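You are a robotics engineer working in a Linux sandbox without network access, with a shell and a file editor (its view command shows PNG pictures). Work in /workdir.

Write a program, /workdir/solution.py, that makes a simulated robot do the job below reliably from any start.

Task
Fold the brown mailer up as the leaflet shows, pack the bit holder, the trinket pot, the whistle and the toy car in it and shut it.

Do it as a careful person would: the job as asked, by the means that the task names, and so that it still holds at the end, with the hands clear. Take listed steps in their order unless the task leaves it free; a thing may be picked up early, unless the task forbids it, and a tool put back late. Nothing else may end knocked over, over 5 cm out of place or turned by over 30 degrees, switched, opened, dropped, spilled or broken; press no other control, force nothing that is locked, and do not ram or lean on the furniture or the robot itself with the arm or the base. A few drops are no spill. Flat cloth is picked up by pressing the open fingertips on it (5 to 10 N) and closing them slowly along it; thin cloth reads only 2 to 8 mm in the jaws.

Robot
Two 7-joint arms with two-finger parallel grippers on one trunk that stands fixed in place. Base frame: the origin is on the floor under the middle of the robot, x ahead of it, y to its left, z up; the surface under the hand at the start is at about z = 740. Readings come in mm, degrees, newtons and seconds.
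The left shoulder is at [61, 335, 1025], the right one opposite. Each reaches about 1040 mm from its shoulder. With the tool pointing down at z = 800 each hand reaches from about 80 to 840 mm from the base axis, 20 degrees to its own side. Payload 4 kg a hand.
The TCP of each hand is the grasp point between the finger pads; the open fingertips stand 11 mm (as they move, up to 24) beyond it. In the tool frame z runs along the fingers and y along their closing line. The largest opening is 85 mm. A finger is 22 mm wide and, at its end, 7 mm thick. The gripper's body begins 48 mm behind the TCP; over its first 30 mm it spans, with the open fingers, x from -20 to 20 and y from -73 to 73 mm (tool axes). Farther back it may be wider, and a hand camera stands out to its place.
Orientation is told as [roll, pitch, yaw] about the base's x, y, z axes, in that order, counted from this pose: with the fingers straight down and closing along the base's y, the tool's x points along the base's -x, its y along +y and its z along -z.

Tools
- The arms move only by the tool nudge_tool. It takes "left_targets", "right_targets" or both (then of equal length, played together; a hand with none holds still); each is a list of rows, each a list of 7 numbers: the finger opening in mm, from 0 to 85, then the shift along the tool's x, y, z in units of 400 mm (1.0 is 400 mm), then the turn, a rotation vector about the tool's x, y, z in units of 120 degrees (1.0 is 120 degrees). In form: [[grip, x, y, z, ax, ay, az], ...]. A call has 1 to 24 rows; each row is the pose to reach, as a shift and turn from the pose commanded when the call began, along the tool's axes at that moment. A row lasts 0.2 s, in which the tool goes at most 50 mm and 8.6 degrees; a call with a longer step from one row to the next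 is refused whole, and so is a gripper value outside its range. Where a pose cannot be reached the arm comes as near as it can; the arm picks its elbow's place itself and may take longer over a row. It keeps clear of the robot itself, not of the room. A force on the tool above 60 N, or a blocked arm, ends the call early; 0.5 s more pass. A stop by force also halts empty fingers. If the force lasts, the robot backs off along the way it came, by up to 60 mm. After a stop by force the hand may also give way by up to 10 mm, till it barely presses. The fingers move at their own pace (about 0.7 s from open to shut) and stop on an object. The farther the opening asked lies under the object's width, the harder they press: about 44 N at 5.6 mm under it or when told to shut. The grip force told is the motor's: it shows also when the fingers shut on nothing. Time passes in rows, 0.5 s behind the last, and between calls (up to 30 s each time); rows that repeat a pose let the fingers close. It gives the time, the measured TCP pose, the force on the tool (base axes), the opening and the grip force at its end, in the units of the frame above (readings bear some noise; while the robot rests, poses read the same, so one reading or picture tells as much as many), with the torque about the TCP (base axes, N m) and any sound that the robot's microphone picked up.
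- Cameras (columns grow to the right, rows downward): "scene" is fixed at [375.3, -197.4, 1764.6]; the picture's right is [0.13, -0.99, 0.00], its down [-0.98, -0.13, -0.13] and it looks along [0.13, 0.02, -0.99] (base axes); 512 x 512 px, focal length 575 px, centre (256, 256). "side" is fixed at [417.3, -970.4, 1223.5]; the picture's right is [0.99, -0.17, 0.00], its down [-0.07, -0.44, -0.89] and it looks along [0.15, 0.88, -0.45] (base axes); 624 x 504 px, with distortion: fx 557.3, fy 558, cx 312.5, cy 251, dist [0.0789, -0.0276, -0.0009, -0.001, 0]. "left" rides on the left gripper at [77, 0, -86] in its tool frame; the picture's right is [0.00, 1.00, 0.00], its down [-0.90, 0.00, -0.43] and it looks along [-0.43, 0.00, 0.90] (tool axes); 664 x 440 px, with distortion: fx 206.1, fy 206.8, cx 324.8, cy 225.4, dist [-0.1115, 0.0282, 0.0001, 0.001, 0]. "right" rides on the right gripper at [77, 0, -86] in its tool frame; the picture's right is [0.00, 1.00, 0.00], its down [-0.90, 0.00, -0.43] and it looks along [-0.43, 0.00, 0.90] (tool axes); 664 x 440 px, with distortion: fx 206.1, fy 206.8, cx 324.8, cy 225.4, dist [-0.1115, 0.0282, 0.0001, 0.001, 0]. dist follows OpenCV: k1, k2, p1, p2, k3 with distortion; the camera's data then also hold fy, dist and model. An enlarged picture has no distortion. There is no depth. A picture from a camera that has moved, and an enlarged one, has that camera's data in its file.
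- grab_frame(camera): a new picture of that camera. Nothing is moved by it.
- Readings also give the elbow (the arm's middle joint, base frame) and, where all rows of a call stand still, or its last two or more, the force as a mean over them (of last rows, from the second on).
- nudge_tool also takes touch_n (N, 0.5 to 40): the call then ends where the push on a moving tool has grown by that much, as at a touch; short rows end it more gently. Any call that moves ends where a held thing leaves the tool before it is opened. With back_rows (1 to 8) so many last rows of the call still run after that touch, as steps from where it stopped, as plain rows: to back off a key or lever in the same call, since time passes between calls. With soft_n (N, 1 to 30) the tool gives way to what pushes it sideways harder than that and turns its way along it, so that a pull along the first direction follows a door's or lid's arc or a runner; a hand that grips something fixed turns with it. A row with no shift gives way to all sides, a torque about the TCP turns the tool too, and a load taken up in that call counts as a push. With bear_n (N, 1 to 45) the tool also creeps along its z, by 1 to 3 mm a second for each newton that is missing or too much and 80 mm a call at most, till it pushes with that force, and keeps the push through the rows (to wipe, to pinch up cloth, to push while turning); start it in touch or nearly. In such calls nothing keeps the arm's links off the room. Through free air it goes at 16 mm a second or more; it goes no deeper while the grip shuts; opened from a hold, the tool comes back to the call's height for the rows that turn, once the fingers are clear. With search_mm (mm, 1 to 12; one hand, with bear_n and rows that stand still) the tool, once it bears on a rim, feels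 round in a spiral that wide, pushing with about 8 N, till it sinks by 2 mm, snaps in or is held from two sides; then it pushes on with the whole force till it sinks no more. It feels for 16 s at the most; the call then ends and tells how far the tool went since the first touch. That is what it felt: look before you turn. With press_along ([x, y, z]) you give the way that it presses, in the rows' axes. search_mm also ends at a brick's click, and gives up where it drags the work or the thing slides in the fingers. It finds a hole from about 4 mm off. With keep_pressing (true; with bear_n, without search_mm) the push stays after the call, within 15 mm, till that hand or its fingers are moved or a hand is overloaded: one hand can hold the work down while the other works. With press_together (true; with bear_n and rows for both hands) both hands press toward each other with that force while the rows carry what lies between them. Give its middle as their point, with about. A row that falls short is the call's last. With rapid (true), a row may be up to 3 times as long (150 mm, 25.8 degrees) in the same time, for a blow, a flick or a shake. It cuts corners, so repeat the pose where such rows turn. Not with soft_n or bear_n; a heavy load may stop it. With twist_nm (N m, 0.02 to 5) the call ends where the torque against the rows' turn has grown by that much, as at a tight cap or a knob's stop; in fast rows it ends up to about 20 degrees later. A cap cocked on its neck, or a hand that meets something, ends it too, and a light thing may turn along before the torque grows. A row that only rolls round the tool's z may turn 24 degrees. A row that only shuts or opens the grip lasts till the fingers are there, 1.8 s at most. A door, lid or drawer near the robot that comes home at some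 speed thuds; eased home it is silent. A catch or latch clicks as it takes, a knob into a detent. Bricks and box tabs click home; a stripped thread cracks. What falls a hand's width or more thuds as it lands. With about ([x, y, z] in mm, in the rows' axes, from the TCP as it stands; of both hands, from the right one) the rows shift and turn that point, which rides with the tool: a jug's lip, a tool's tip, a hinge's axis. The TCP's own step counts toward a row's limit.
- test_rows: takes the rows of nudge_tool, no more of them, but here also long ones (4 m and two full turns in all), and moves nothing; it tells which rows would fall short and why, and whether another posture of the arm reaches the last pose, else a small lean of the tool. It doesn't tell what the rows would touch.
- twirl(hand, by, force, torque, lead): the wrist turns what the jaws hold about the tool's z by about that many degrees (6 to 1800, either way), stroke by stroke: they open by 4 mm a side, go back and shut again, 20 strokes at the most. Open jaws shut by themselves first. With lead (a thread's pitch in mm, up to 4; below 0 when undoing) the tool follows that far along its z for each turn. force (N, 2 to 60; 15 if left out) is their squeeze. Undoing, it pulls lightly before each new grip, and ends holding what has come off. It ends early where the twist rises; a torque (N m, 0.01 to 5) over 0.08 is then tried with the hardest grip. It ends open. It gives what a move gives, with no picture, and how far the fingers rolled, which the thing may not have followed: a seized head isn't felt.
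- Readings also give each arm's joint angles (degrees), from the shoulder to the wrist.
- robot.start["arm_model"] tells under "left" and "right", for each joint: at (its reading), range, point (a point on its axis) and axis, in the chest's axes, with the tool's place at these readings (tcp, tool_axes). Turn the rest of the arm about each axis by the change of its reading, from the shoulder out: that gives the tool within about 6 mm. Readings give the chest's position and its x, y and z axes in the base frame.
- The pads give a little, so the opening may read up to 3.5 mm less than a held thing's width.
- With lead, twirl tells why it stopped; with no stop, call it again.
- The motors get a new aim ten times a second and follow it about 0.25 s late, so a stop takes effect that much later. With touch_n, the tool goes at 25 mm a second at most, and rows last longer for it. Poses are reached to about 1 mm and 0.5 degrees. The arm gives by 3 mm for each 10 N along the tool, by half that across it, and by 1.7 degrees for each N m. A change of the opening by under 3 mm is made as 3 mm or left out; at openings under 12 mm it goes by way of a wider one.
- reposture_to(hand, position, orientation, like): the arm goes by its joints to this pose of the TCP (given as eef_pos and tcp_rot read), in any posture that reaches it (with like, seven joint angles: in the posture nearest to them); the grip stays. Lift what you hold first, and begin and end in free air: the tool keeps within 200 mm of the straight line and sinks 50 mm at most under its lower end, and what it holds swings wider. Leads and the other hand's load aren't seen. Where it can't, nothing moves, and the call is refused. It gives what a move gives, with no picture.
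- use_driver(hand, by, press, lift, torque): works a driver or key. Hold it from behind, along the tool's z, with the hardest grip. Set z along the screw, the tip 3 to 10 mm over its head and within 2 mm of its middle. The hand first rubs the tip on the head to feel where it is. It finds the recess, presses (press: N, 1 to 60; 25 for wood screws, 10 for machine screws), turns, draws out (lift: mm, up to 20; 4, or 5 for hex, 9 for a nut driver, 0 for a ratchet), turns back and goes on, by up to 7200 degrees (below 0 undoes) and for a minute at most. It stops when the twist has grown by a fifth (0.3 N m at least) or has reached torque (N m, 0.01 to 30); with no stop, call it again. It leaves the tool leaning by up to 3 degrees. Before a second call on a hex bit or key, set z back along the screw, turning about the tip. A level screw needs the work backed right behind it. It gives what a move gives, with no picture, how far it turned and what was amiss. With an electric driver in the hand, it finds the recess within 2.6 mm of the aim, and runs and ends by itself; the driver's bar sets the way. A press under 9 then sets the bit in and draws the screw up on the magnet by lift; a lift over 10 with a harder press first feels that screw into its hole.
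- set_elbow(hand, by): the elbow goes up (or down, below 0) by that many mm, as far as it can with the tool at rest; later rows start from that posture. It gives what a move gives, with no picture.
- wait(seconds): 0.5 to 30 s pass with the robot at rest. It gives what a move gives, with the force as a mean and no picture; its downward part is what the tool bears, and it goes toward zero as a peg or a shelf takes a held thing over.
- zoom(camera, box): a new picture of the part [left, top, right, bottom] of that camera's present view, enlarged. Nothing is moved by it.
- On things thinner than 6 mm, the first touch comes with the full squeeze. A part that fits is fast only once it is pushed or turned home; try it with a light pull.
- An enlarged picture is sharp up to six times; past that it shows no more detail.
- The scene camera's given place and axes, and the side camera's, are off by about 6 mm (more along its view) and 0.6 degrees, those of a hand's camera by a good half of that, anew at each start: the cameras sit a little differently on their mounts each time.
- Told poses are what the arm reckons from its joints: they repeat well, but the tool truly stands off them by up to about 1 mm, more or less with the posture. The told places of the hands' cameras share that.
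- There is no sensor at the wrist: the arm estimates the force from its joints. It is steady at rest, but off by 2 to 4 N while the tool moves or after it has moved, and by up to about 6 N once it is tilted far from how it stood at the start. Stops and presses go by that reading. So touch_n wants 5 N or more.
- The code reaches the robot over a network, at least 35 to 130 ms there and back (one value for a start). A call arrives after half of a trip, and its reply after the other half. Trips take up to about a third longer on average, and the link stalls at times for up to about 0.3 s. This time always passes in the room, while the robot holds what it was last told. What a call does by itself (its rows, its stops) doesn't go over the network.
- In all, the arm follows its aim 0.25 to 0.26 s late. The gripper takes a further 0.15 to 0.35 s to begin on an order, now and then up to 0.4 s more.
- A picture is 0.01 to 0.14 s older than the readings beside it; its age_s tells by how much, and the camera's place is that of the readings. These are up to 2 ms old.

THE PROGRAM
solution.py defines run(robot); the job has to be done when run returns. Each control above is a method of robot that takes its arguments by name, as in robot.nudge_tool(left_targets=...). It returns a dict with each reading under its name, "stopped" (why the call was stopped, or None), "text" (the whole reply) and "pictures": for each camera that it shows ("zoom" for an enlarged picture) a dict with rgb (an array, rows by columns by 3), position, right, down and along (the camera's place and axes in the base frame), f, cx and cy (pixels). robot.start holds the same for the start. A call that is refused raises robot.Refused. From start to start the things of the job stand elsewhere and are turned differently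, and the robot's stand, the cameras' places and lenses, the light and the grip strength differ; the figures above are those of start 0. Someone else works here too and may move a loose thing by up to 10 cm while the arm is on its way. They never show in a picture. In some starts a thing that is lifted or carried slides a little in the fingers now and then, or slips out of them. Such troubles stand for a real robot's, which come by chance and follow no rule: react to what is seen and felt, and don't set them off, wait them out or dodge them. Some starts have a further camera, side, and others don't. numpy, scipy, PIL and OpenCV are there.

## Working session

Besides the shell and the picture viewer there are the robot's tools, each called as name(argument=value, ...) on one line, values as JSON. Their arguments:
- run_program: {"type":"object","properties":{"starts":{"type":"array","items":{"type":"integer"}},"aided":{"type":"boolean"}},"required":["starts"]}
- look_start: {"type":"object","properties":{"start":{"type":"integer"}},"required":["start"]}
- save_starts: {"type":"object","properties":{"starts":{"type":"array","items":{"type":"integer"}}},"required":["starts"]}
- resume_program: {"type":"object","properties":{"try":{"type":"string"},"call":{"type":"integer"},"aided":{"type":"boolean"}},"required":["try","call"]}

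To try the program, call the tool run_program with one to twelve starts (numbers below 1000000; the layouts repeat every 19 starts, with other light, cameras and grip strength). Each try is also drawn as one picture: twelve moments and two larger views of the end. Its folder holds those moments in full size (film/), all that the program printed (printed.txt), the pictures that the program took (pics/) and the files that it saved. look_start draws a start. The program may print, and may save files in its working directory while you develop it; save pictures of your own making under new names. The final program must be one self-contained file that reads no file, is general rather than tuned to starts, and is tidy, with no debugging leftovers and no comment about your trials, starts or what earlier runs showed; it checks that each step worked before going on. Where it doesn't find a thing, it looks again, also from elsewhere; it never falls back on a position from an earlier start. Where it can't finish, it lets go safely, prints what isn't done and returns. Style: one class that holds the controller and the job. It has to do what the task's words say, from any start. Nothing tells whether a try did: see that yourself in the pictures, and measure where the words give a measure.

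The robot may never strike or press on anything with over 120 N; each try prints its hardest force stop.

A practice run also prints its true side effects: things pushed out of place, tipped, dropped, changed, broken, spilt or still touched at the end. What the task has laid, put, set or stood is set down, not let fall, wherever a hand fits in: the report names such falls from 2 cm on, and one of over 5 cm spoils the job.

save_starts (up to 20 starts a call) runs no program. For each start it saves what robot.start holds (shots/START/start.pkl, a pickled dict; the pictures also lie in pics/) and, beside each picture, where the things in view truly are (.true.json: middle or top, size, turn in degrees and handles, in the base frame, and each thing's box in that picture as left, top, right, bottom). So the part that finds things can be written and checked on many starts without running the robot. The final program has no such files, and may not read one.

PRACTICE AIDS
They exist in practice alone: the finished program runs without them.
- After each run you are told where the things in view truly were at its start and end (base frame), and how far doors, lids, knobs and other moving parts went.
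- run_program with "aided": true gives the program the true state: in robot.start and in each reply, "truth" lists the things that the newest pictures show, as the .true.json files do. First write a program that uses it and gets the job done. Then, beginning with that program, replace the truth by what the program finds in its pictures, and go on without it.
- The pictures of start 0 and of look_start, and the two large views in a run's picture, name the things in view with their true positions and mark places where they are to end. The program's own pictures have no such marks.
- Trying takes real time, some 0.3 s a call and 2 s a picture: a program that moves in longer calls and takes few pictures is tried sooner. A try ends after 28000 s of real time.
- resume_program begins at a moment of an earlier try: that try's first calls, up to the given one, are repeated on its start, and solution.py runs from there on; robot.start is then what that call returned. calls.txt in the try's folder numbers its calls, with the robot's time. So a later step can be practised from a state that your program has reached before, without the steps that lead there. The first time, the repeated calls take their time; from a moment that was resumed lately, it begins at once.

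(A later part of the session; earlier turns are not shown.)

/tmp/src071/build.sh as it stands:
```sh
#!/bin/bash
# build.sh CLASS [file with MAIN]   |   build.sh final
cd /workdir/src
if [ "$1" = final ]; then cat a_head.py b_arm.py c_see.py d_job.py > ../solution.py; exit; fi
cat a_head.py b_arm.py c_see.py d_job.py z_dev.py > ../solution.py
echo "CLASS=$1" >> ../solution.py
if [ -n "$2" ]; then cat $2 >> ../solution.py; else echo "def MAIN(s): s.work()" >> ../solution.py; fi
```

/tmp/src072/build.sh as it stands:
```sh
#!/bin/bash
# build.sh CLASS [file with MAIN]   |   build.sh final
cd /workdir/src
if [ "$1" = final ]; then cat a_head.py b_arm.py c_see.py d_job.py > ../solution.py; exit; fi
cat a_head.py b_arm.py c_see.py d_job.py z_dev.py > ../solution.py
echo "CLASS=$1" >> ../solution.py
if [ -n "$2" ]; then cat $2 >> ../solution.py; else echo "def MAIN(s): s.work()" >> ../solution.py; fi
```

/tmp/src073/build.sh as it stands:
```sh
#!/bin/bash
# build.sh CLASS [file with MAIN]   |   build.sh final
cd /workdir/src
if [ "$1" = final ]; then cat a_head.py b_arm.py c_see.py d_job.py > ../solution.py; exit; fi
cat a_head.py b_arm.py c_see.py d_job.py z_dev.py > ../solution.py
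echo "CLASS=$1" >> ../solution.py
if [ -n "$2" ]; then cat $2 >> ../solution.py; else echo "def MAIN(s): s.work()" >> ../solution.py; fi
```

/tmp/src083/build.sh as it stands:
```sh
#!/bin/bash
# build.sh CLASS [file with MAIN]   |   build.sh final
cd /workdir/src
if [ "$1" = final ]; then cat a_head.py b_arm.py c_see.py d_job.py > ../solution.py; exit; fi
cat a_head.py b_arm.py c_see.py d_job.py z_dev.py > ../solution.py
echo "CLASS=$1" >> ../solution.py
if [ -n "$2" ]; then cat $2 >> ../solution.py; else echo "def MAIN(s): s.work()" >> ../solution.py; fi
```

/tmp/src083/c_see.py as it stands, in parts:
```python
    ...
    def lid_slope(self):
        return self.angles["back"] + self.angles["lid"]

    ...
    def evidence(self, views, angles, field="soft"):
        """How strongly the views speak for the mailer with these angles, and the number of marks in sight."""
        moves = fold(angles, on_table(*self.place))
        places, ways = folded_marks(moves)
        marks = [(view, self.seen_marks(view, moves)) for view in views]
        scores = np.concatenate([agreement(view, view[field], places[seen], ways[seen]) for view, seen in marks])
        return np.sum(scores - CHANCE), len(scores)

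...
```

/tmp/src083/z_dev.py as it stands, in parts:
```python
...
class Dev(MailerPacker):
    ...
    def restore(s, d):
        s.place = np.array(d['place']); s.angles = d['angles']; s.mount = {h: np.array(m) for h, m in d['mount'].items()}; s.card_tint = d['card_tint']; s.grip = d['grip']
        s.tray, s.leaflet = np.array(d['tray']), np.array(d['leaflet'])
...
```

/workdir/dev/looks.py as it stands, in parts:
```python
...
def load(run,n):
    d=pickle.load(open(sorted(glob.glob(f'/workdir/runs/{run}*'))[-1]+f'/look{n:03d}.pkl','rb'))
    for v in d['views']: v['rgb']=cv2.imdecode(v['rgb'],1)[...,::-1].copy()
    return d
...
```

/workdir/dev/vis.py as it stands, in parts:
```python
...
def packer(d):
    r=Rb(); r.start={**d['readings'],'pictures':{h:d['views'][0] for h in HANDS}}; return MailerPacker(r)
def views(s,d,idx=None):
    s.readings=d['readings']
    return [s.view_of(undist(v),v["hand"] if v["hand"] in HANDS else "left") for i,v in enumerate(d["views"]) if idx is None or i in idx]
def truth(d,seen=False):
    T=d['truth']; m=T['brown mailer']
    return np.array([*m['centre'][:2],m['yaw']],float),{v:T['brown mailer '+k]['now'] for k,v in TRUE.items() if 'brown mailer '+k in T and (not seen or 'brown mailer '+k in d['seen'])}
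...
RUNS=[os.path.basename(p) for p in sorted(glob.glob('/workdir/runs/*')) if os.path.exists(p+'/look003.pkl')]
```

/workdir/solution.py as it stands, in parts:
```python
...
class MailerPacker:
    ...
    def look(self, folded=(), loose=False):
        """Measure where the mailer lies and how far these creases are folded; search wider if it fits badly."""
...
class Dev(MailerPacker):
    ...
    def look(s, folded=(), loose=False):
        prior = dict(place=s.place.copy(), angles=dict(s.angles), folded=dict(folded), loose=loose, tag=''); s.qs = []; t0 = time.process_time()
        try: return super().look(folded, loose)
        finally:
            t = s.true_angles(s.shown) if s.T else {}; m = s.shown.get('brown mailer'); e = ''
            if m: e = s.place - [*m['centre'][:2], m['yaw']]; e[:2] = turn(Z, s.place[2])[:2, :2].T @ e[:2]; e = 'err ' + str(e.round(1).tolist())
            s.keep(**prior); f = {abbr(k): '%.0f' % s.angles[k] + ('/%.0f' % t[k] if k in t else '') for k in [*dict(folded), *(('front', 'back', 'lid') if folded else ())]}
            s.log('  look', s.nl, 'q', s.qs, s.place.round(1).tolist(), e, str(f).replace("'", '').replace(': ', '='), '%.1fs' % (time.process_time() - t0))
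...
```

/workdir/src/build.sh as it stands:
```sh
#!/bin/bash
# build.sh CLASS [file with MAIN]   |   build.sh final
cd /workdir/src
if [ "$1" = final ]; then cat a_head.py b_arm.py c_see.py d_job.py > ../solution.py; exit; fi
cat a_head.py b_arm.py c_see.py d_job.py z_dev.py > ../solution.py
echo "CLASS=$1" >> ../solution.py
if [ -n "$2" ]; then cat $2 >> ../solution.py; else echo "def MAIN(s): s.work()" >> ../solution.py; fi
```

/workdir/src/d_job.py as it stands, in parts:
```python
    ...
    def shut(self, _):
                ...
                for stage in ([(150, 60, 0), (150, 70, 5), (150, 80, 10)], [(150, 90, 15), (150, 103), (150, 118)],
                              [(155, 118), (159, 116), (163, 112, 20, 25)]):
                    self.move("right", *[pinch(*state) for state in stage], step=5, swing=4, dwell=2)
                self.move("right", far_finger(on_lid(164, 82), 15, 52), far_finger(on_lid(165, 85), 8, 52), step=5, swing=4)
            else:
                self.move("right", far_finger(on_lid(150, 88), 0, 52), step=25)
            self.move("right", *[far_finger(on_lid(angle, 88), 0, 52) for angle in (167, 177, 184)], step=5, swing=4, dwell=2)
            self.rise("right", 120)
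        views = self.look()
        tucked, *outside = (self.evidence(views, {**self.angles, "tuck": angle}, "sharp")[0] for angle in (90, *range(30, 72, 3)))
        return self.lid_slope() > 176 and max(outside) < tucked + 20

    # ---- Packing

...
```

```bash
cd /workdir; cat dev/vis.py; cat dev/lg.sh; ls runs | tail -20
```

```text
import sys,os,time,glob; sys.path.insert(0,'/workdir/dev')
os.environ['OMP_NUM_THREADS']=os.environ['OPENBLAS_NUM_THREADS']='1'
from looks import *
cv2.setNumThreads(1)
G={}; exec(''.join(open('/workdir/src/'+f).read() for f in('a_head.py','b_arm.py','c_see.py','d_job.py','z_dev.py')),G); globals().update({k:v for k,v in G.items() if k not in('load','mont')})
def undist(v):
    if v.get('dist') is None: return v
    K=np.array([[v['f'],0,v['cx']-.5],[0,v['fy'],v['cy']-.5],[0,0,1]]); f=v['f']*.92; N=np.array([[f,0,v['cx']-.5],[0,f,v['cy']-.5],[0,0,1]])
    return {**v,'rgb':cv2.undistort(v['rgb'],K,np.array(v['dist']),None,N),'f':f,'dist':None}
class Rb: pass
def packer(d):
    r=Rb(); r.start={**d['readings'],'pictures':{h:d['views'][0] for h in HANDS}}; return MailerPacker(r)
def views(s,d,idx=None):
    s.readings=d['readings']
    return [s.view_of(undist(v),v["hand"] if v["hand"] in HANDS else "left") for i,v in enumerate(d["views"]) if idx is None or i in idx]
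def truth(d,seen=False):
    T=d['truth']; m=T['brown mailer']
    return np.array([*m['centre'][:2],m['yaw']],float),{v:T['brown mailer '+k]['now'] for k,v in TRUE.items() if 'brown mailer '+k in T and (not seen or 'brown mailer '+k in d['seen'])}
def overlay(s,v,k=2):
    mv=fold(s.angles,on_table(*s.place)); P,W=folded_marks(mv); seen=s.seen_marks(v,mv); im=cv2.resize(v['rgb'],None,fx=k,fy=k,interpolation=cv2.INTER_CUBIC)
    a=agreement(v,v['sharp'],P[seen],W[seen])
    for p,x in zip(project(v,P[seen]),a): cv2.circle(im,(int(((p.real+.5)*k-.5)*16),int(((p.imag+.5)*k-.5)*16)),18,(0,0,255) if x>.3 else (255,0,0),-1,cv2.LINE_AA,4)
    return im
RUNS=[os.path.basename(p) for p in sorted(glob.glob('/workdir/runs/*')) if os.path.exists(p+'/look003.pkl')]
#!/bin/bash
# lg.sh RUN 'step' [n] [j]  : log lines of a step
f=/workdir/runs/$1/log.txt
awk -v p="== $2" 'index($0,p)==1{on=1;print;next} /^==/{on=0} on' $f | sed -E 's/(left|right) joints allow[^]]*\]//g' | head -${3:-60} | if [ -z "$4" ]; then sed 's/#.*//' | grep -v '^  look.*{}$'; else cat; fi | cut -c1-230
074_start36
074_start46
074_start51
074_start6
075_start46
076_start46
077_start46
078_start46
079_start46
080_start46
081_start46
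082_start46
083_start58
083_start60
083_start61
083_start62
083_start64
083_start66
083_start67
083_start69
```

```bash
cd /workdir; cat > /tmp/t_shut.py <<'E'
import sys; sys.path.insert(0,'/workdir/dev')
from vis import *
import pickle
for run in RUNS:
    fs=sorted(glob.glob(f'/workdir/runs/{run}/look*.pkl'))
    for f in fs[-12:]:
        n=int(f[-7:-4]); d=load(run,n)
        if 'shut' not in d.get('step','') or d.get('folded') or d.get('tag'): continue
        st=d['state']
        if st['angles']['back']+st['angles']['lid']<150: continue
        s=packer(d); Dev.restore(s,st); vs=views(s,d)
        T=truth(d)[1]
        e=[round(s.evidence(vs,{**s.angles,'tuck':a},'sharp')[0]) for a in (90,*range(30,80,5))]
        print(run,n,'slope %.0f'%s.lid_slope(),'true lid',T.get('lid'),'tuck',T.get('tuck'),T.get('left wing'),T.get('right wing'),e)
E
python3 /tmp/t_shut.py; cat dev/looks.py | head -30
```

```text
import sys,glob,pickle,numpy as np,cv2
def load(run,n):
    d=pickle.load(open(sorted(glob.glob(f'/workdir/runs/{run}*'))[-1]+f'/look{n:03d}.pkl','rb'))
    for v in d['views']: v['rgb']=cv2.imdecode(v['rgb'],1)[...,::-1].copy()
    return d
def mont(ims,nc,sz,path='/workdir/pics/m.png'):
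    ims=[cv2.resize(i,None,fx=sz/max(i.shape[:2]),fy=sz/max(i.shape[:2]),interpolation=cv2.INTER_AREA if sz<max(i.shape[:2]) else cv2.INTER_CUBIC) for i in ims]
    h=max(i.shape[0] for i in ims); W=np.zeros((h*((len(ims)+nc-1)//nc),sz*nc,3),'u1')
    for k,i in enumerate(ims): W[k//nc*h:k//nc*h+i.shape[0],k%nc*sz:k%nc*sz+i.shape[1]]=i
    cv2.imwrite(path,W[...,::-1])
if __name__=='__main__':
    if len(sys.argv)==2:
        for f in sorted(glob.glob(sorted(glob.glob(f'/workdir/runs/{sys.argv[1]}*'))[-1]+'/look*.pkl')):
            d=pickle.load(open(f,'rb')); print(f[-7:-4],d['step'][:22],d.get('tag',''),'F' if d.get('folded') else '',end=' | ')
    else:
        ims=[]
        for a in sys.argv[4:]:
            n,_,k=a.partition(':'); d=load(sys.argv[1],int(n))
            for i,v in enumerate(d['views']):
                if k and str(i) not in k: continue
                im=v['rgb'].copy(); cv2.putText(im,f'{n}:{i}',(5,25),0,0.9,(255,255,0),2); ims.append(im)
        mont(ims,int(sys.argv[2]),int(sys.argv[3]))Traceback (most recent call last):
  File "/tmp/t_shut.py", line 9, in <module>
    st=d['state']
       ~^^^^^^^^^
KeyError: 'state'
```

```bash
cd /workdir; sed -i "s/    st=d\['state'\]/    st=d.get('state')/; s/^        st=d\['state'\]/        st=d.get('state')/; s/        if st\['angles'\]/        if not st or st['angles']/" /tmp/t_shut.py; python3 /tmp/t_shut.py
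```

```text
072_start19 83 slope 184 true lid 90.9 tuck 88.6 90.4 91.7 [342, 328, 331, 333, 337, 346, 347, 359, 352, 374, 341]
072_start19 84 slope 183 true lid 90.9 tuck 88.6 90.4 91.7 [260, 251, 251, 254, 258, 263, 263, 259, 259, 286, 287]
072_start19 86 slope 184 true lid 91.0 tuck 88.5 90.4 91.7 [330, 316, 316, 319, 323, 329, 327, 346, 340, 356, 349]
072_start19 87 slope 183 true lid 91.0 tuck 88.5 90.4 91.7 [262, 255, 255, 258, 262, 268, 266, 262, 264, 290, 292]
072_start19 89 slope 184 true lid 91.1 tuck 88.4 90.4 91.7 [320, 306, 308, 312, 315, 324, 320, 338, 330, 347, 342]
072_start19 90 slope 183 true lid 91.1 tuck 88.4 90.4 91.7 [260, 250, 252, 255, 257, 268, 262, 259, 259, 286, 283]
074_start36 78 slope 183 true lid 90.9 tuck 88.7 89.0 94.8 [326, 320, 321, 325, 328, 335, 341, 321, 330, 330, 327]
074_start6 77 slope 182 true lid 91.2 tuck 88.3 89.1 89.7 [476, 453, 445, 454, 488, 500, 460, 458, 478, 490, 479]
083_start60 69 slope 183 true lid 91.1 tuck 88.5 89.0 91.7 [292, 277, 277, 279, 285, 306, 289, 289, 293, 294, 295]
083_start61 75 slope 184 true lid 91.0 tuck 88.6 89.1 90.6 [280, 266, 266, 267, 271, 291, 272, 272, 278, 277, 280]
083_start61 76 slope 184 true lid 91.0 tuck 88.6 89.1 90.6 [224, 217, 214, 213, 222, 218, 216, 214, 222, 221, 225]
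083_start61 78 slope 184 true lid 91.1 tuck 88.4 89.1 90.6 [310, 292, 293, 294, 301, 296, 295, 298, 306, 305, 311]
083_start61 79 slope 184 true lid 91.1 tuck 88.4 89.1 90.6 [281, 267, 267, 266, 272, 294, 272, 275, 278, 277, 279]
083_start61 80 slope 185 true lid 91.1 tuck 88.4 89.1 90.6 [218, 206, 205, 206, 212, 208, 210, 211, 215, 215, 216]
083_start61 82 slope 184 true lid 91.2 tuck 88.4 89.1 90.6 [310, 293, 294, 295, 301, 296, 297, 296, 305, 304, 309]
083_start61 83 slope 185 true lid 91.2 tuck 88.4 89.1 90.6 [274, 260, 259, 261, 264, 290, 266, 266, 271, 270, 274]
083_start61 84 slope 185 true lid 91.2 tuck 88.4 89.1 90.6 [217, 207, 205, 206, 211, 209, 208, 209, 215, 213, 217]
083_start61 86 slope 184 true lid 91.2 tuck 88.3 89.1 90.6 [303, 287, 287, 286, 295, 290, 290, 291, 300, 297, 303]
083_start66 76 slope 183 true lid 91.1 tuck 88.4 89.1 91.3 [345, 323, 328, 338, 350, 358, 349, 350, 350, 351, 352]
083_start67 72 slope 183 true lid 90.9 tuck 88.6 89.3 90.4 [542, 503, 514, 535, 524, 578, 529, 543, 552, 555, 546]
083_start69 77 slope 182 true lid 91.1 tuck 88.5 89.0 90.4 [289, 282, 292, 298, 284, 286, 284, 284, 296, 290, 289]
083_start69 78 slope 184 true lid 91.1 tuck 88.5 89.0 90.4 [267, 255, 265, 259, 256, 259, 261, 261, 266, 266, 266]
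083_start69 79 slope 184 true lid 91.0 tuck 88.5 89.1 90.4 [198, 189, 197, 190, 191, 191, 193, 191, 197, 196, 196]
083_start69 81 slope 182 true lid 91.2 tuck 88.4 89.1 90.4 [282, 274, 279, 297, 278, 278, 275, 278, 285, 283, 280]
083_start69 82 slope 183 true lid 91.2 tuck 88.4 89.1 90.4 [282, 272, 280, 281, 272, 273, 277, 280, 295, 282, 282]
083_start69 83 slope 182 true lid 91.2 tuck 88.4 89.1 90.4 [194, 186, 190, 193, 187, 191, 191, 193, 197, 195, 194]
083_start69 85 slope 182 true lid 91.2 tuck 88.3 89.1 90.4 [273, 258, 261, 272, 281, 267, 266, 267, 271, 282, 282]
```

```bash
cd /workdir; python3 - <<'E'
p='src/d_job.py'; s=open(p).read()
old=s[s.index("        views = self.look()\n        tucked,"):s.index("    # ---- Packing")]
s=s.replace(old,"        return self.lid_slope() > 176  # a lid whose tuck flap is not in springs half open\n\n")
open(p,'w').write(s)
E
src/build.sh Dev /tmp/main.py; python3 -c "import ast;ast.parse(open('solution.py').read())"; tail -c 600 solution.py
```

```text
4.77, -400.82], [694.87, -403.85], [694.98, -406.88]], 'grip': {'left': 0.0, 'right': 55.0}})
    s.grip={'left':5.,'right':55.}; h='left'
    def at(x, z, opening, lean=0): return s.pose(h, (-(x + opening / 2), -4, z), lean, -10, camera=Y, opening=opening)
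    s.move(h, at(75, 7, 40), dwell=3)
    s.move(h, at(62, 15, 66), at(54, 30, 85), dwell=2)
    s.approach(h, *[at(x, z, 85) for x, z in ((50, 55), (58, 80), (75, 110))], step=20)
    s.retire('left','right')
    s.angles.update(side_angles('left',*SPRUNG), front=78, back=77)
    s.look()
    s.log('== lock'); print(s.lock_side('left',1))
```

resume_program(try="074_start46", call=287, aided=true)

```text
start 46: the program ran to its end; ended at 532 s after 48 calls; force stops 0; side effects: none; picture: runs/084_start46/film.png
truly, at the start (base frame, mm): brown mailer middle [390.0, -221.0, 741.0], turned -113.0 degrees; bit holder middle [332.0, 157.0, 753.0], turned -85.0 degrees; brown mailer inside top [393.0, -223.0, 743.0], turned -113.0 degrees; trinket pot middle [431.0, 146.0, 753.0], turned -78.0 degrees; whistle middle [379.0, 181.0, 752.0], turned -93.0 degrees; toy car middle [490.0, 174.0, 754.0], turned -82.0 degrees; brown mailer back wall middle [473.0, -257.0, 741.0], turned to -0.0 degrees (shut 90.0, open 0.0); brown mailer lid middle [555.0, -291.0, 741.0], turned to -0.0 degrees (shut 90.0, open 0.0); brown mailer right lid wing middle [514.0, -391.0, 741.0], turned to 0.0 degrees (shut 90.0, open 0.0); brown mailer right back ear middle [425.0, -369.0, 741.0], turned to 0.0 degrees (shut 90.0, open 0.0); brown mailer left lid wing middle [598.0, -192.0, 741.0], turned to 0.0 degrees (shut 90.0, open 0.0); brown mailer tuck flap middle [634.0, -324.0, 741.0], turned to -0.0 degrees (shut 90.0, open 0.0); brown mailer left back ear middle [519.0, -143.0, 741.0], turned to 0.0 degrees (shut 90.0, open 0.0); brown mailer right outer wall middle [340.0, -339.0, 741.0], turned to 0.0 degrees (shut 90.0, open 0.0); brown mailer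 left outer wall middle [439.0, -104.0, 741.0], turned to 0.0 degrees (shut 90.0, open 0.0); order tray middle [405.0, 165.0, 746.0], turned -88.0 degrees
truly, at the end (base frame, mm): brown mailer middle [469.0, -138.0, 741.0], turned -90.0 degrees; bit holder middle [332.0, 157.0, 753.0], turned -85.0 degrees; brown mailer inside top [473.0, -138.0, 743.0], turned -90.0 degrees; trinket pot middle [431.0, 146.0, 753.0], turned -78.0 degrees; whistle middle [379.0, 181.0, 752.0], turned -93.0 degrees; toy car middle [490.0, 174.0, 754.0], turned -82.0 degrees; brown mailer right inner wall middle [468.0, -312.0, 790.0], turned to 28.6 degrees (shut 90.0, open 0.0); brown mailer right lid wing middle [550.0, -247.0, 858.0], turned to 4.9 degrees (shut 90.0, open 0.0); brown mailer left lid wing middle [552.0, -30.0, 858.0], turned to 0.1 degrees (shut 90.0, open 0.0); brown mailer left wall top middle [469.0, -43.0, 800.0], turned to 84.7 degrees (shut 90.0, open 0.0); brown mailer right wall top middle [468.0, -293.0, 765.0], turned to 7.0 degrees (shut 90.0, open 0.0); brown mailer right front ear middle [433.0, -239.0, 770.0], turned to 77.4 degrees (shut 90.0, open 0.0); brown mailer left outer wall middle [469.0, -40.0, 771.0], turned to 89.5 degrees (shut 90.0, open 0.0); brown mailer left front ear middle [434.0, -43.0, 770.0], turned to 89.5 degrees (shut 90.0, open 0.0); brown mailer right outer wall middle [468.0, -264.0, 752.0], turned to 21.7 degrees (shut 90.0, open 0.0); brown mailer left inner wall middle [469.0, -47.0, 772.0], turned to 94.5 degrees (shut 90.0, open 0.0)
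truly, parts that move: brown mailer back wall turns from 90 (shut) to 0 (open) degrees: -0 at the start, -0 to 87.7 on the way, 87.7 at the end; brown mailer lid turns from 90 (shut) to 0 (open) degrees: -0 at the start, -16.1 to -0 on the way, -16.1 at the end; brown mailer right lid wing turns from 90 (shut) to 0 (open) degrees: 0 at the start, 0 to 4.9 on the way, 4.9 at the end; brown mailer right back ear turns from 90 (shut) to 0 (open) degrees: 0 at the start, 0 to 77.3 on the way, 77.1 at the end; brown mailer left lid wing turns from 90 (shut) to 0 (open) degrees: 0 at the start, 0 to 0.1 on the way, 0.1 at the end; brown mailer tuck flap turns from 90 (shut) to 0 (open) degrees: -0 at the start, -0 to -0 on the way, 0 at the end; brown mailer left back ear turns from 90 (shut) to 0 (open) degrees: 0 at the start, 0 to 89.8 on the way, 89.5 at the end; brown mailer right outer wall turns from 90 (shut) to 0 (open) degrees: 0 at the start, 0 to 40.1 on the way, 21.7 at the end
True
elbow 45 at 39 calls 46
```

```bash
cd /workdir; dev/lg.sh 084_start46 lock 60; src/build.sh Dev
```

```text
== lock
[10] 470 hold_walls_upright R(104.0,0.8,135.0|0,0,-1|85) back=77 LFE=77 
  look 2 q [0.65] [467.1, -138.2, -89.8] err [0.2, -0.9, 0.2] {} 1.3s
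[13] 474 hold_walls_upright R(104.5,-0.4,69.7|-1,-1,1|85) front=77 
[14] 475 hold_walls_upright R(103.7,-0.9,60.9|-0,0,2|85)  
[15] 476 hold_walls_upright R(103.6,-0.3,57.9|-0,-1,4|62) back=84 front=83 LI=65 RBE=77 RFE=76 RO=36 
[16] 477 hold_walls_upright R(103.4,-0.5,57.1|-2,-1,4|59) front=84 RO=32 
[17] 478 hold_walls_upright R(103.4,-0.6,55.8|-0,-2,8|55) back=86 front=87 RO=25 
  look 3 q [0.58] [467.3, -138.4, -90.0] err [0.4, -0.7, 0.0] {front=87/87, back=87/86, lid=-18/-16} 1.8s
[20] 484 roll_in L(-179.8,-3.8,46.0|-1,0,3|48) LBE=83 LO=44 RFE=77 
[21] 487 roll_in L(-104.7,-3.9,56.1|-3,0,1|48) LBE=85 LO=59 LI=66 RO=24 
[22] 490 roll_in L(-80.1,-4.4,53.8|-3,-1,1|49) LBE=89 LO=85 LT=43 LI=70 
[23] 493 roll_in L(-85.6,-4.4,12.3|-1,-1,3|32) LO=88 LT=59 LI=97 
[24] 496 roll_in L(-94.0,-3.7,12.4|-0,-0,-0|12) LBE=90 LO=90 LT=64 LI=113 box=(468,-139,-90,0) 
[25] 498 roll_in L(-95.3,-3.7,12.2|1,-1,-0|9) LI=116 
[26] 501 roll_in L(-95.0,-2.0,4.9|-4,-3,18|9) LT=67 LI=113 
[27] 502 roll_in L(-95.2,-3.8,5.4|-1,0,0|9) LT=68 LI=112 box=(467,-138,-90,0) 
[28] 504 roll_in L(-94.8,-4.0,8.0|0,-1,-1|17) LT=65 LI=110 RBE=76 box=(467,-138,-90,1) 
[29] 506 roll_in L(-94.9,41.9,25.3|0,-1,-0|17) LT=62 LI=112 RBE=77 box=(468,-138,-90,0) 
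[30] 508 roll_in L(-93.6,41.8,13.9|-2,-3,14|14) LT=70 LI=105 
[31] 510 roll_in L(-95.7,42.4,13.6|0,-2,14|10) LI=110 box=(469,-138,-90,0) 
[32] 512 roll_in L(-95.5,42.6,11.8|-3,-8,43|10) LT=86 LI=95 heard: click, click 
[33] 515 roll_in L(-95.6,42.4,12.7|-2,1,1|22) LT=85 LI=94 RO=23 
[34] 516 roll_in L(-95.4,42.1,19.7|-2,1,-2|22)  
[35] 517 roll_in L(-94.2,41.8,17.5|-3,1,-1|40) RO=22 
[36] 519 roll_in L(-96.5,-4.4,30.1|-1,-0,-2|85)  
[37] 521 roll_in L(-117.3,-4.5,110.9|-1,-0,0|85)  
[38] 522 retire L(-117.1,-3.9,144.3|-3,0,0|85)  
[39] 525 retire L(-200.0,-15.2,164.7|-2,1,3|0) back=88 front=88 
[40] 526 reposture L(-199.7,-14.5,164.5|-4,-0,2|0)  
  look 4 q [0.58] [468.9, -138.6, -90.2] err [0.6, -0.1, -0.2] {LO=72, LT=64, LI=96, front=89/88, back=89/88, lid=-18/-16} 2.6s
[43] 530 retire R(104.3,-1.4,142.3|-3,0,1|54)  
[44] 532 retire R(199.8,-15.0,164.3|-2,1,1|0)  
  look 5 q [0.49] [469.1, -138.7, -90.1] err [0.7, 0.1, -0.1] {LO=90/90, LT=87/85, LI=88/94, front=77, back=89, lid=-18} 3.5s
```

run_program(starts=[58,62,64,91,92,94,95,97,106,109], aided=true)

```text
start 58: the program ran to its end; ended at 711 s after 389 calls; force stops 0; side effects: none; picture: runs/085_start58/film.png
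truly, at the start (base frame, mm): brown mailer middle [398.0, -312.0, 741.0], turned -85.0 degrees; bit holder middle [435.0, 142.0, 753.0], turned -98.0 degrees; brown mailer inside top [402.0, -311.0, 743.0], turned -85.0 degrees; trinket pot middle [530.0, 109.0, 753.0], turned -91.0 degrees; whistle middle [487.0, 154.0, 752.0], turned -106.0 degrees; toy car middle [594.0, 123.0, 754.0], turned -95.0 degrees; brown mailer lid middle [576.0, -297.0, 741.0], turned to 0.0 degrees (shut 90.0, open 0.0); brown mailer back wall middle [488.0, -304.0, 741.0], turned to -0.0 degrees (shut 90.0, open 0.0); brown mailer left lid wing middle [569.0, -189.0, 741.0], turned to 0.0 degrees (shut 90.0, open 0.0); order tray middle [509.0, 133.0, 746.0], turned -101.0 degrees; brown mailer tuck flap middle [661.0, -290.0, 741.0], turned to -0.0 degrees (shut 90.0, open 0.0); brown mailer right lid wing middle [587.0, -405.0, 741.0], turned to 0.0 degrees (shut 90.0, open 0.0); brown mailer left back ear middle [477.0, -183.0, 741.0], turned to 0.0 degrees (shut 90.0, open 0.0); brown mailer right back ear middle [496.0, -426.0, 741.0], turned to 0.0 degrees (shut 90.0, open 0.0); brown mailer left outer wall middle [387.0, -185.0, 741.0], turned to 0.0 degrees (shut 90.0, open 0.0); brown mailer right outer wall middle [408.0, -439.0, 741.0], turned to 0.0 degrees (shut 90.0, open 0.0)
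truly, at the end (base frame, mm): brown mailer middle [508.0, -189.0, 741.0], turned -94.0 degrees; bit holder middle [435.0, 142.0, 753.0], turned -98.0 degrees; brown mailer inside top [512.0, -189.0, 743.0], turned -94.0 degrees; trinket pot middle [530.0, 109.0, 753.0], turned -91.0 degrees; whistle middle [487.0, 154.0, 752.0], turned -106.0 degrees; toy car middle [594.0, 123.0, 754.0], turned -95.0 degrees; brown mailer right inner wall middle [496.0, -363.0, 790.0], turned to 29.0 degrees (shut 90.0, open 0.0); brown mailer left wall top middle [516.0, -54.0, 790.0], turned to 33.9 degrees (shut 90.0, open 0.0); brown mailer left inner wall middle [515.0, -81.0, 801.0], turned to 78.9 degrees (shut 90.0, open 0.0); brown mailer left lid wing middle [619.0, -88.0, 851.0], turned to 0.1 degrees (shut 90.0, open 0.0); brown mailer right wall top middle [497.0, -344.0, 765.0], turned to 5.3 degrees (shut 90.0, open 0.0); brown mailer right lid wing middle [604.0, -304.0, 852.0], turned to 4.7 degrees (shut 90.0, open 0.0); brown mailer left outer wall middle [515.0, -73.0, 764.0], turned to 51.3 degrees (shut 90.0, open 0.0); brown mailer left front ear middle [473.0, -86.0, 774.0], turned to 77.5 degrees (shut 90.0, open 0.0); brown mailer right front ear middle [457.0, -294.0, 774.0], turned to 60.9 degrees (shut 90.0, open 0.0); brown mailer left back ear middle [556.0, -91.0, 774.0], turned to 77.2 degrees (shut 90.0, open 0.0)
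truly, parts that move: brown mailer lid turns from 90 (shut) to 0 (open) degrees: 0 at the start, -37.1 to 3.9 on the way, -17.3 at the end; brown mailer back wall turns from 90 (shut) to 0 (open) degrees: -0 at the start, -0 to 140.5 on the way, 87.8 at the end; brown mailer left lid wing turns from 90 (shut) to 0 (open) degrees: 0 at the start, 0 to 0.1 on the way, 0.1 at the end; brown mailer tuck flap turns from 90 (shut) to 0 (open) degrees: -0 at the start, -0 to 0.1 on the way, 0.1 at the end; brown mailer right lid wing turns from 90 (shut) to 0 (open) degrees: 0 at the start, -10.9 to 72.5 on the way, 4.7 at the end; brown mailer left back ear turns from 90 (shut) to 0 (open) degrees: 0 at the start, -12 to 129.6 on the way, 77.2 at the end; brown mailer right back ear turns from 90 (shut) to 0 (open) degrees: 0 at the start, -12 to 129.5 on the way, 70.8 at the end; brown mailer left outer wall turns from 90 (shut) to 0 (open) degrees: 0 at the start, 0 to 95.9 on the way, 51.3 at the end
A move was cut short: the inner wall is caught in the jaws
  (call 262 )
FAILED locking the left inner wall calls 240 272
FAILED locking the left inner wall calls 272 311
FAILED locking the left inner wall calls 311 350
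FAILED locking the left inner wall calls 350 389
Not done: locking the left inner wall; locking the right inner wall; folding the left wing; folding the right wing; folding the tuck flap; packing the four things; shutting the lid
elbow 108 at 254 calls 389

start 62: the program ran to its end; ended at 674 s after 403 calls; force stops 0; side effects: none; picture: runs/085_start62/film.png
truly, at the start (base frame, mm): brown mailer middle [327.0, -186.0, 741.0], turned -96.0 degrees; bit holder middle [382.0, 170.0, 753.0], turned -86.0 degrees; brown mailer inside top [331.0, -187.0, 743.0], turned -96.0 degrees; trinket pot middle [481.0, 157.0, 753.0], turned -79.0 degrees; whistle middle [430.0, 193.0, 752.0], turned -94.0 degrees; toy car middle [541.0, 184.0, 754.0], turned -83.0 degrees; order tray middle [456.0, 177.0, 746.0], turned -89.0 degrees; brown mailer back wall middle [417.0, -195.0, 741.0], turned to -0.0 degrees (shut 90.0, open 0.0); brown mailer lid middle [506.0, -204.0, 741.0], turned to -0.0 degrees (shut 90.0, open 0.0); brown mailer left back ear middle [428.0, -73.0, 741.0], turned to 0.0 degrees (shut 90.0, open 0.0); brown mailer left lid wing middle [518.0, -96.0, 741.0], turned to 0.0 degrees (shut 90.0, open 0.0); brown mailer left outer wall middle [340.0, -60.0, 741.0], turned to 0.0 degrees (shut 90.0, open 0.0); brown mailer right back ear middle [404.0, -317.0, 741.0], turned to 0.0 degrees (shut 90.0, open 0.0); brown mailer right lid wing middle [496.0, -312.0, 741.0], turned to 0.0 degrees (shut 90.0, open 0.0); brown mailer left wall top middle [343.0, -27.0, 741.0], turned to 0.0 degrees (shut 90.0, open 0.0); brown mailer tuck flap middle [591.0, -212.0, 741.0], turned to -0.0 degrees (shut 90.0, open 0.0)
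truly, at the end (base frame, mm): brown mailer middle [455.0, -120.0, 741.0], turned -91.0 degrees; bit holder middle [382.0, 170.0, 753.0], turned -86.0 degrees; brown mailer inside top [459.0, -120.0, 743.0], turned -91.0 degrees; trinket pot middle [481.0, 157.0, 753.0], turned -79.0 degrees; whistle middle [430.0, 193.0, 752.0], turned -94.0 degrees; toy car middle [541.0, 184.0, 754.0], turned -83.0 degrees; brown mailer right lid wing middle [525.0, -229.0, 860.0], turned to 4.9 degrees (shut 90.0, open 0.0); brown mailer left lid wing middle [509.0, -37.0, 864.0], turned to 98.4 degrees (shut 90.0, open 0.0); brown mailer right wall top middle [453.0, -215.0, 800.0], turned to 84.1 degrees (shut 90.0, open 0.0); brown mailer left wall top middle [456.0, -24.0, 800.0], turned to 83.4 degrees (shut 90.0, open 0.0); brown mailer right outer wall middle [453.0, -218.0, 771.0], turned to 89.5 degrees (shut 90.0, open 0.0); brown mailer left outer wall middle [456.0, -21.0, 771.0], turned to 89.5 degrees (shut 90.0, open 0.0); brown mailer right front ear middle [419.0, -214.0, 769.0], turned to 89.5 degrees (shut 90.0, open 0.0); brown mailer right inner wall middle [453.0, -211.0, 772.0], turned to 95.1 degrees (shut 90.0, open 0.0); brown mailer left inner wall middle [456.0, -28.0, 772.0], turned to 95.9 degrees (shut 90.0, open 0.0); brown mailer left front ear middle [422.0, -24.0, 769.0], turned to 89.5 degrees (shut 90.0, open 0.0)
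truly, parts that move: brown mailer back wall turns from 90 (shut) to 0 (open) degrees: -0 at the start, -0 to 140.3 on the way, 89 at the end; brown mailer lid turns from 90 (shut) to 0 (open) degrees: -0 at the start, -36.7 to 4.8 on the way, -9.4 at the end; brown mailer left back ear turns from 90 (shut) to 0 (open) degrees: 0 at the start, -11.6 to 129.5 on the way, 89.5 at the end; brown mailer left lid wing turns from 90 (shut) to 0 (open) degrees: 0 at the start, -1 to 165.1 on the way, 98.4 at the end; brown mailer left outer wall turns from 90 (shut) to 0 (open) degrees: 0 at the start, 0 to 95.6 on the way, 89.5 at the end; brown mailer right back ear turns from 90 (shut) to 0 (open) degrees: 0 at the start, -11.6 to 129.4 on the way, 89.5 at the end; brown mailer right lid wing turns from 90 (shut) to 0 (open) degrees: 0 at the start, -9.4 to 74.2 on the way, 4.9 at the end; brown mailer left wall top turns from 90 (shut) to 0 (open) degrees: 0 at the start, -0.1 to 97.1 on the way, 83.4 at the end
FAILED folding the left wing calls 327 346
FAILED folding the left wing calls 346 365
FAILED folding the left wing calls 365 384
FAILED folding the left wing calls 384 403
Not done: folding the left wing; folding the right wing; folding the tuck flap; packing the four things; shutting the lid
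elbow 62 at 263 calls 403

start 64: the program ran to its end; ended at 824 s after 496 calls; force stops 0; side effects: none; picture: runs/085_start64/film.png
truly, at the start (base frame, mm): brown mailer middle [441.0, -163.0, 741.0], turned -121.0 degrees; bit holder middle [431.0, 165.0, 753.0], turned -91.0 degrees; brown mailer inside top [444.0, -165.0, 743.0], turned -121.0 degrees; trinket pot middle [528.0, 143.0, 753.0], turned -84.0 degrees; whistle middle [480.0, 183.0, 752.0], turned -99.0 degrees; toy car middle [590.0, 163.0, 754.0], turned -88.0 degrees; order tray middle [505.0, 165.0, 746.0], turned -94.0 degrees; brown mailer right outer wall middle [374.0, -272.0, 741.0], turned to 0.0 degrees (shut 90.0, open 0.0); brown mailer front wall middle [363.0, -116.0, 741.0], turned to 0.0 degrees (shut 90.0, open 0.0); brown mailer back wall middle [518.0, -210.0, 741.0], turned to -0.0 degrees (shut 90.0, open 0.0); brown mailer right front ear middle [301.0, -221.0, 741.0], turned to -0.0 degrees (shut 90.0, open 0.0); brown mailer right wall top middle [358.0, -299.0, 741.0], turned to 0.0 degrees (shut 90.0, open 0.0); brown mailer right back ear middle [453.0, -314.0, 741.0], turned to 0.0 degrees (shut 90.0, open 0.0); brown mailer right inner wall middle [341.0, -327.0, 741.0], turned to 0.0 degrees (shut 90.0, open 0.0); brown mailer left outer wall middle [507.0, -54.0, 741.0], turned to 0.0 degrees (shut 90.0, open 0.0); brown mailer left front ear middle [428.0, -12.0, 741.0], turned to -0.0 degrees (shut 90.0, open 0.0)
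truly, at the end (base frame, mm): brown mailer middle [521.0, -110.0, 741.0], turned -94.0 degrees; bit holder middle [524.0, -62.0, 752.0], turned -93.0 degrees; brown mailer inside top [525.0, -110.0, 743.0], turned -94.0 degrees; trinket pot middle [551.0, -114.0, 752.0], turned 146.0 degrees; whistle middle [496.0, -106.0, 751.0], turned -179.0 degrees; toy car middle [517.0, -159.0, 753.0], turned -94.0 degrees; brown mailer left wall top middle [527.0, -15.0, 800.0], turned to 82.7 degrees (shut 90.0, open 0.0); brown mailer right wall top middle [515.0, -205.0, 800.0], turned to 83.7 degrees (shut 90.0, open 0.0); brown mailer left outer wall middle [527.0, -11.0, 771.0], turned to 89.6 degrees (shut 90.0, open 0.0); brown mailer right outer wall middle [515.0, -208.0, 771.0], turned to 89.6 degrees (shut 90.0, open 0.0); brown mailer left lid wing middle [527.0, -23.0, 776.0], turned to 89.1 degrees (shut 90.0, open 0.0); brown mailer left inner wall middle [527.0, -19.0, 772.0], turned to 96.5 degrees (shut 90.0, open 0.0); brown mailer right lid wing middle [515.0, -197.0, 776.0], turned to 89.5 degrees (shut 90.0, open 0.0); brown mailer left front ear middle [493.0, -13.0, 770.0], turned to 89.5 degrees (shut 90.0, open 0.0); brown mailer right front ear middle [481.0, -202.0, 770.0], turned to 89.5 degrees (shut 90.0, open 0.0); brown mailer right inner wall middle [515.0, -201.0, 772.0], turned to 95.5 degrees (shut 90.0, open 0.0)
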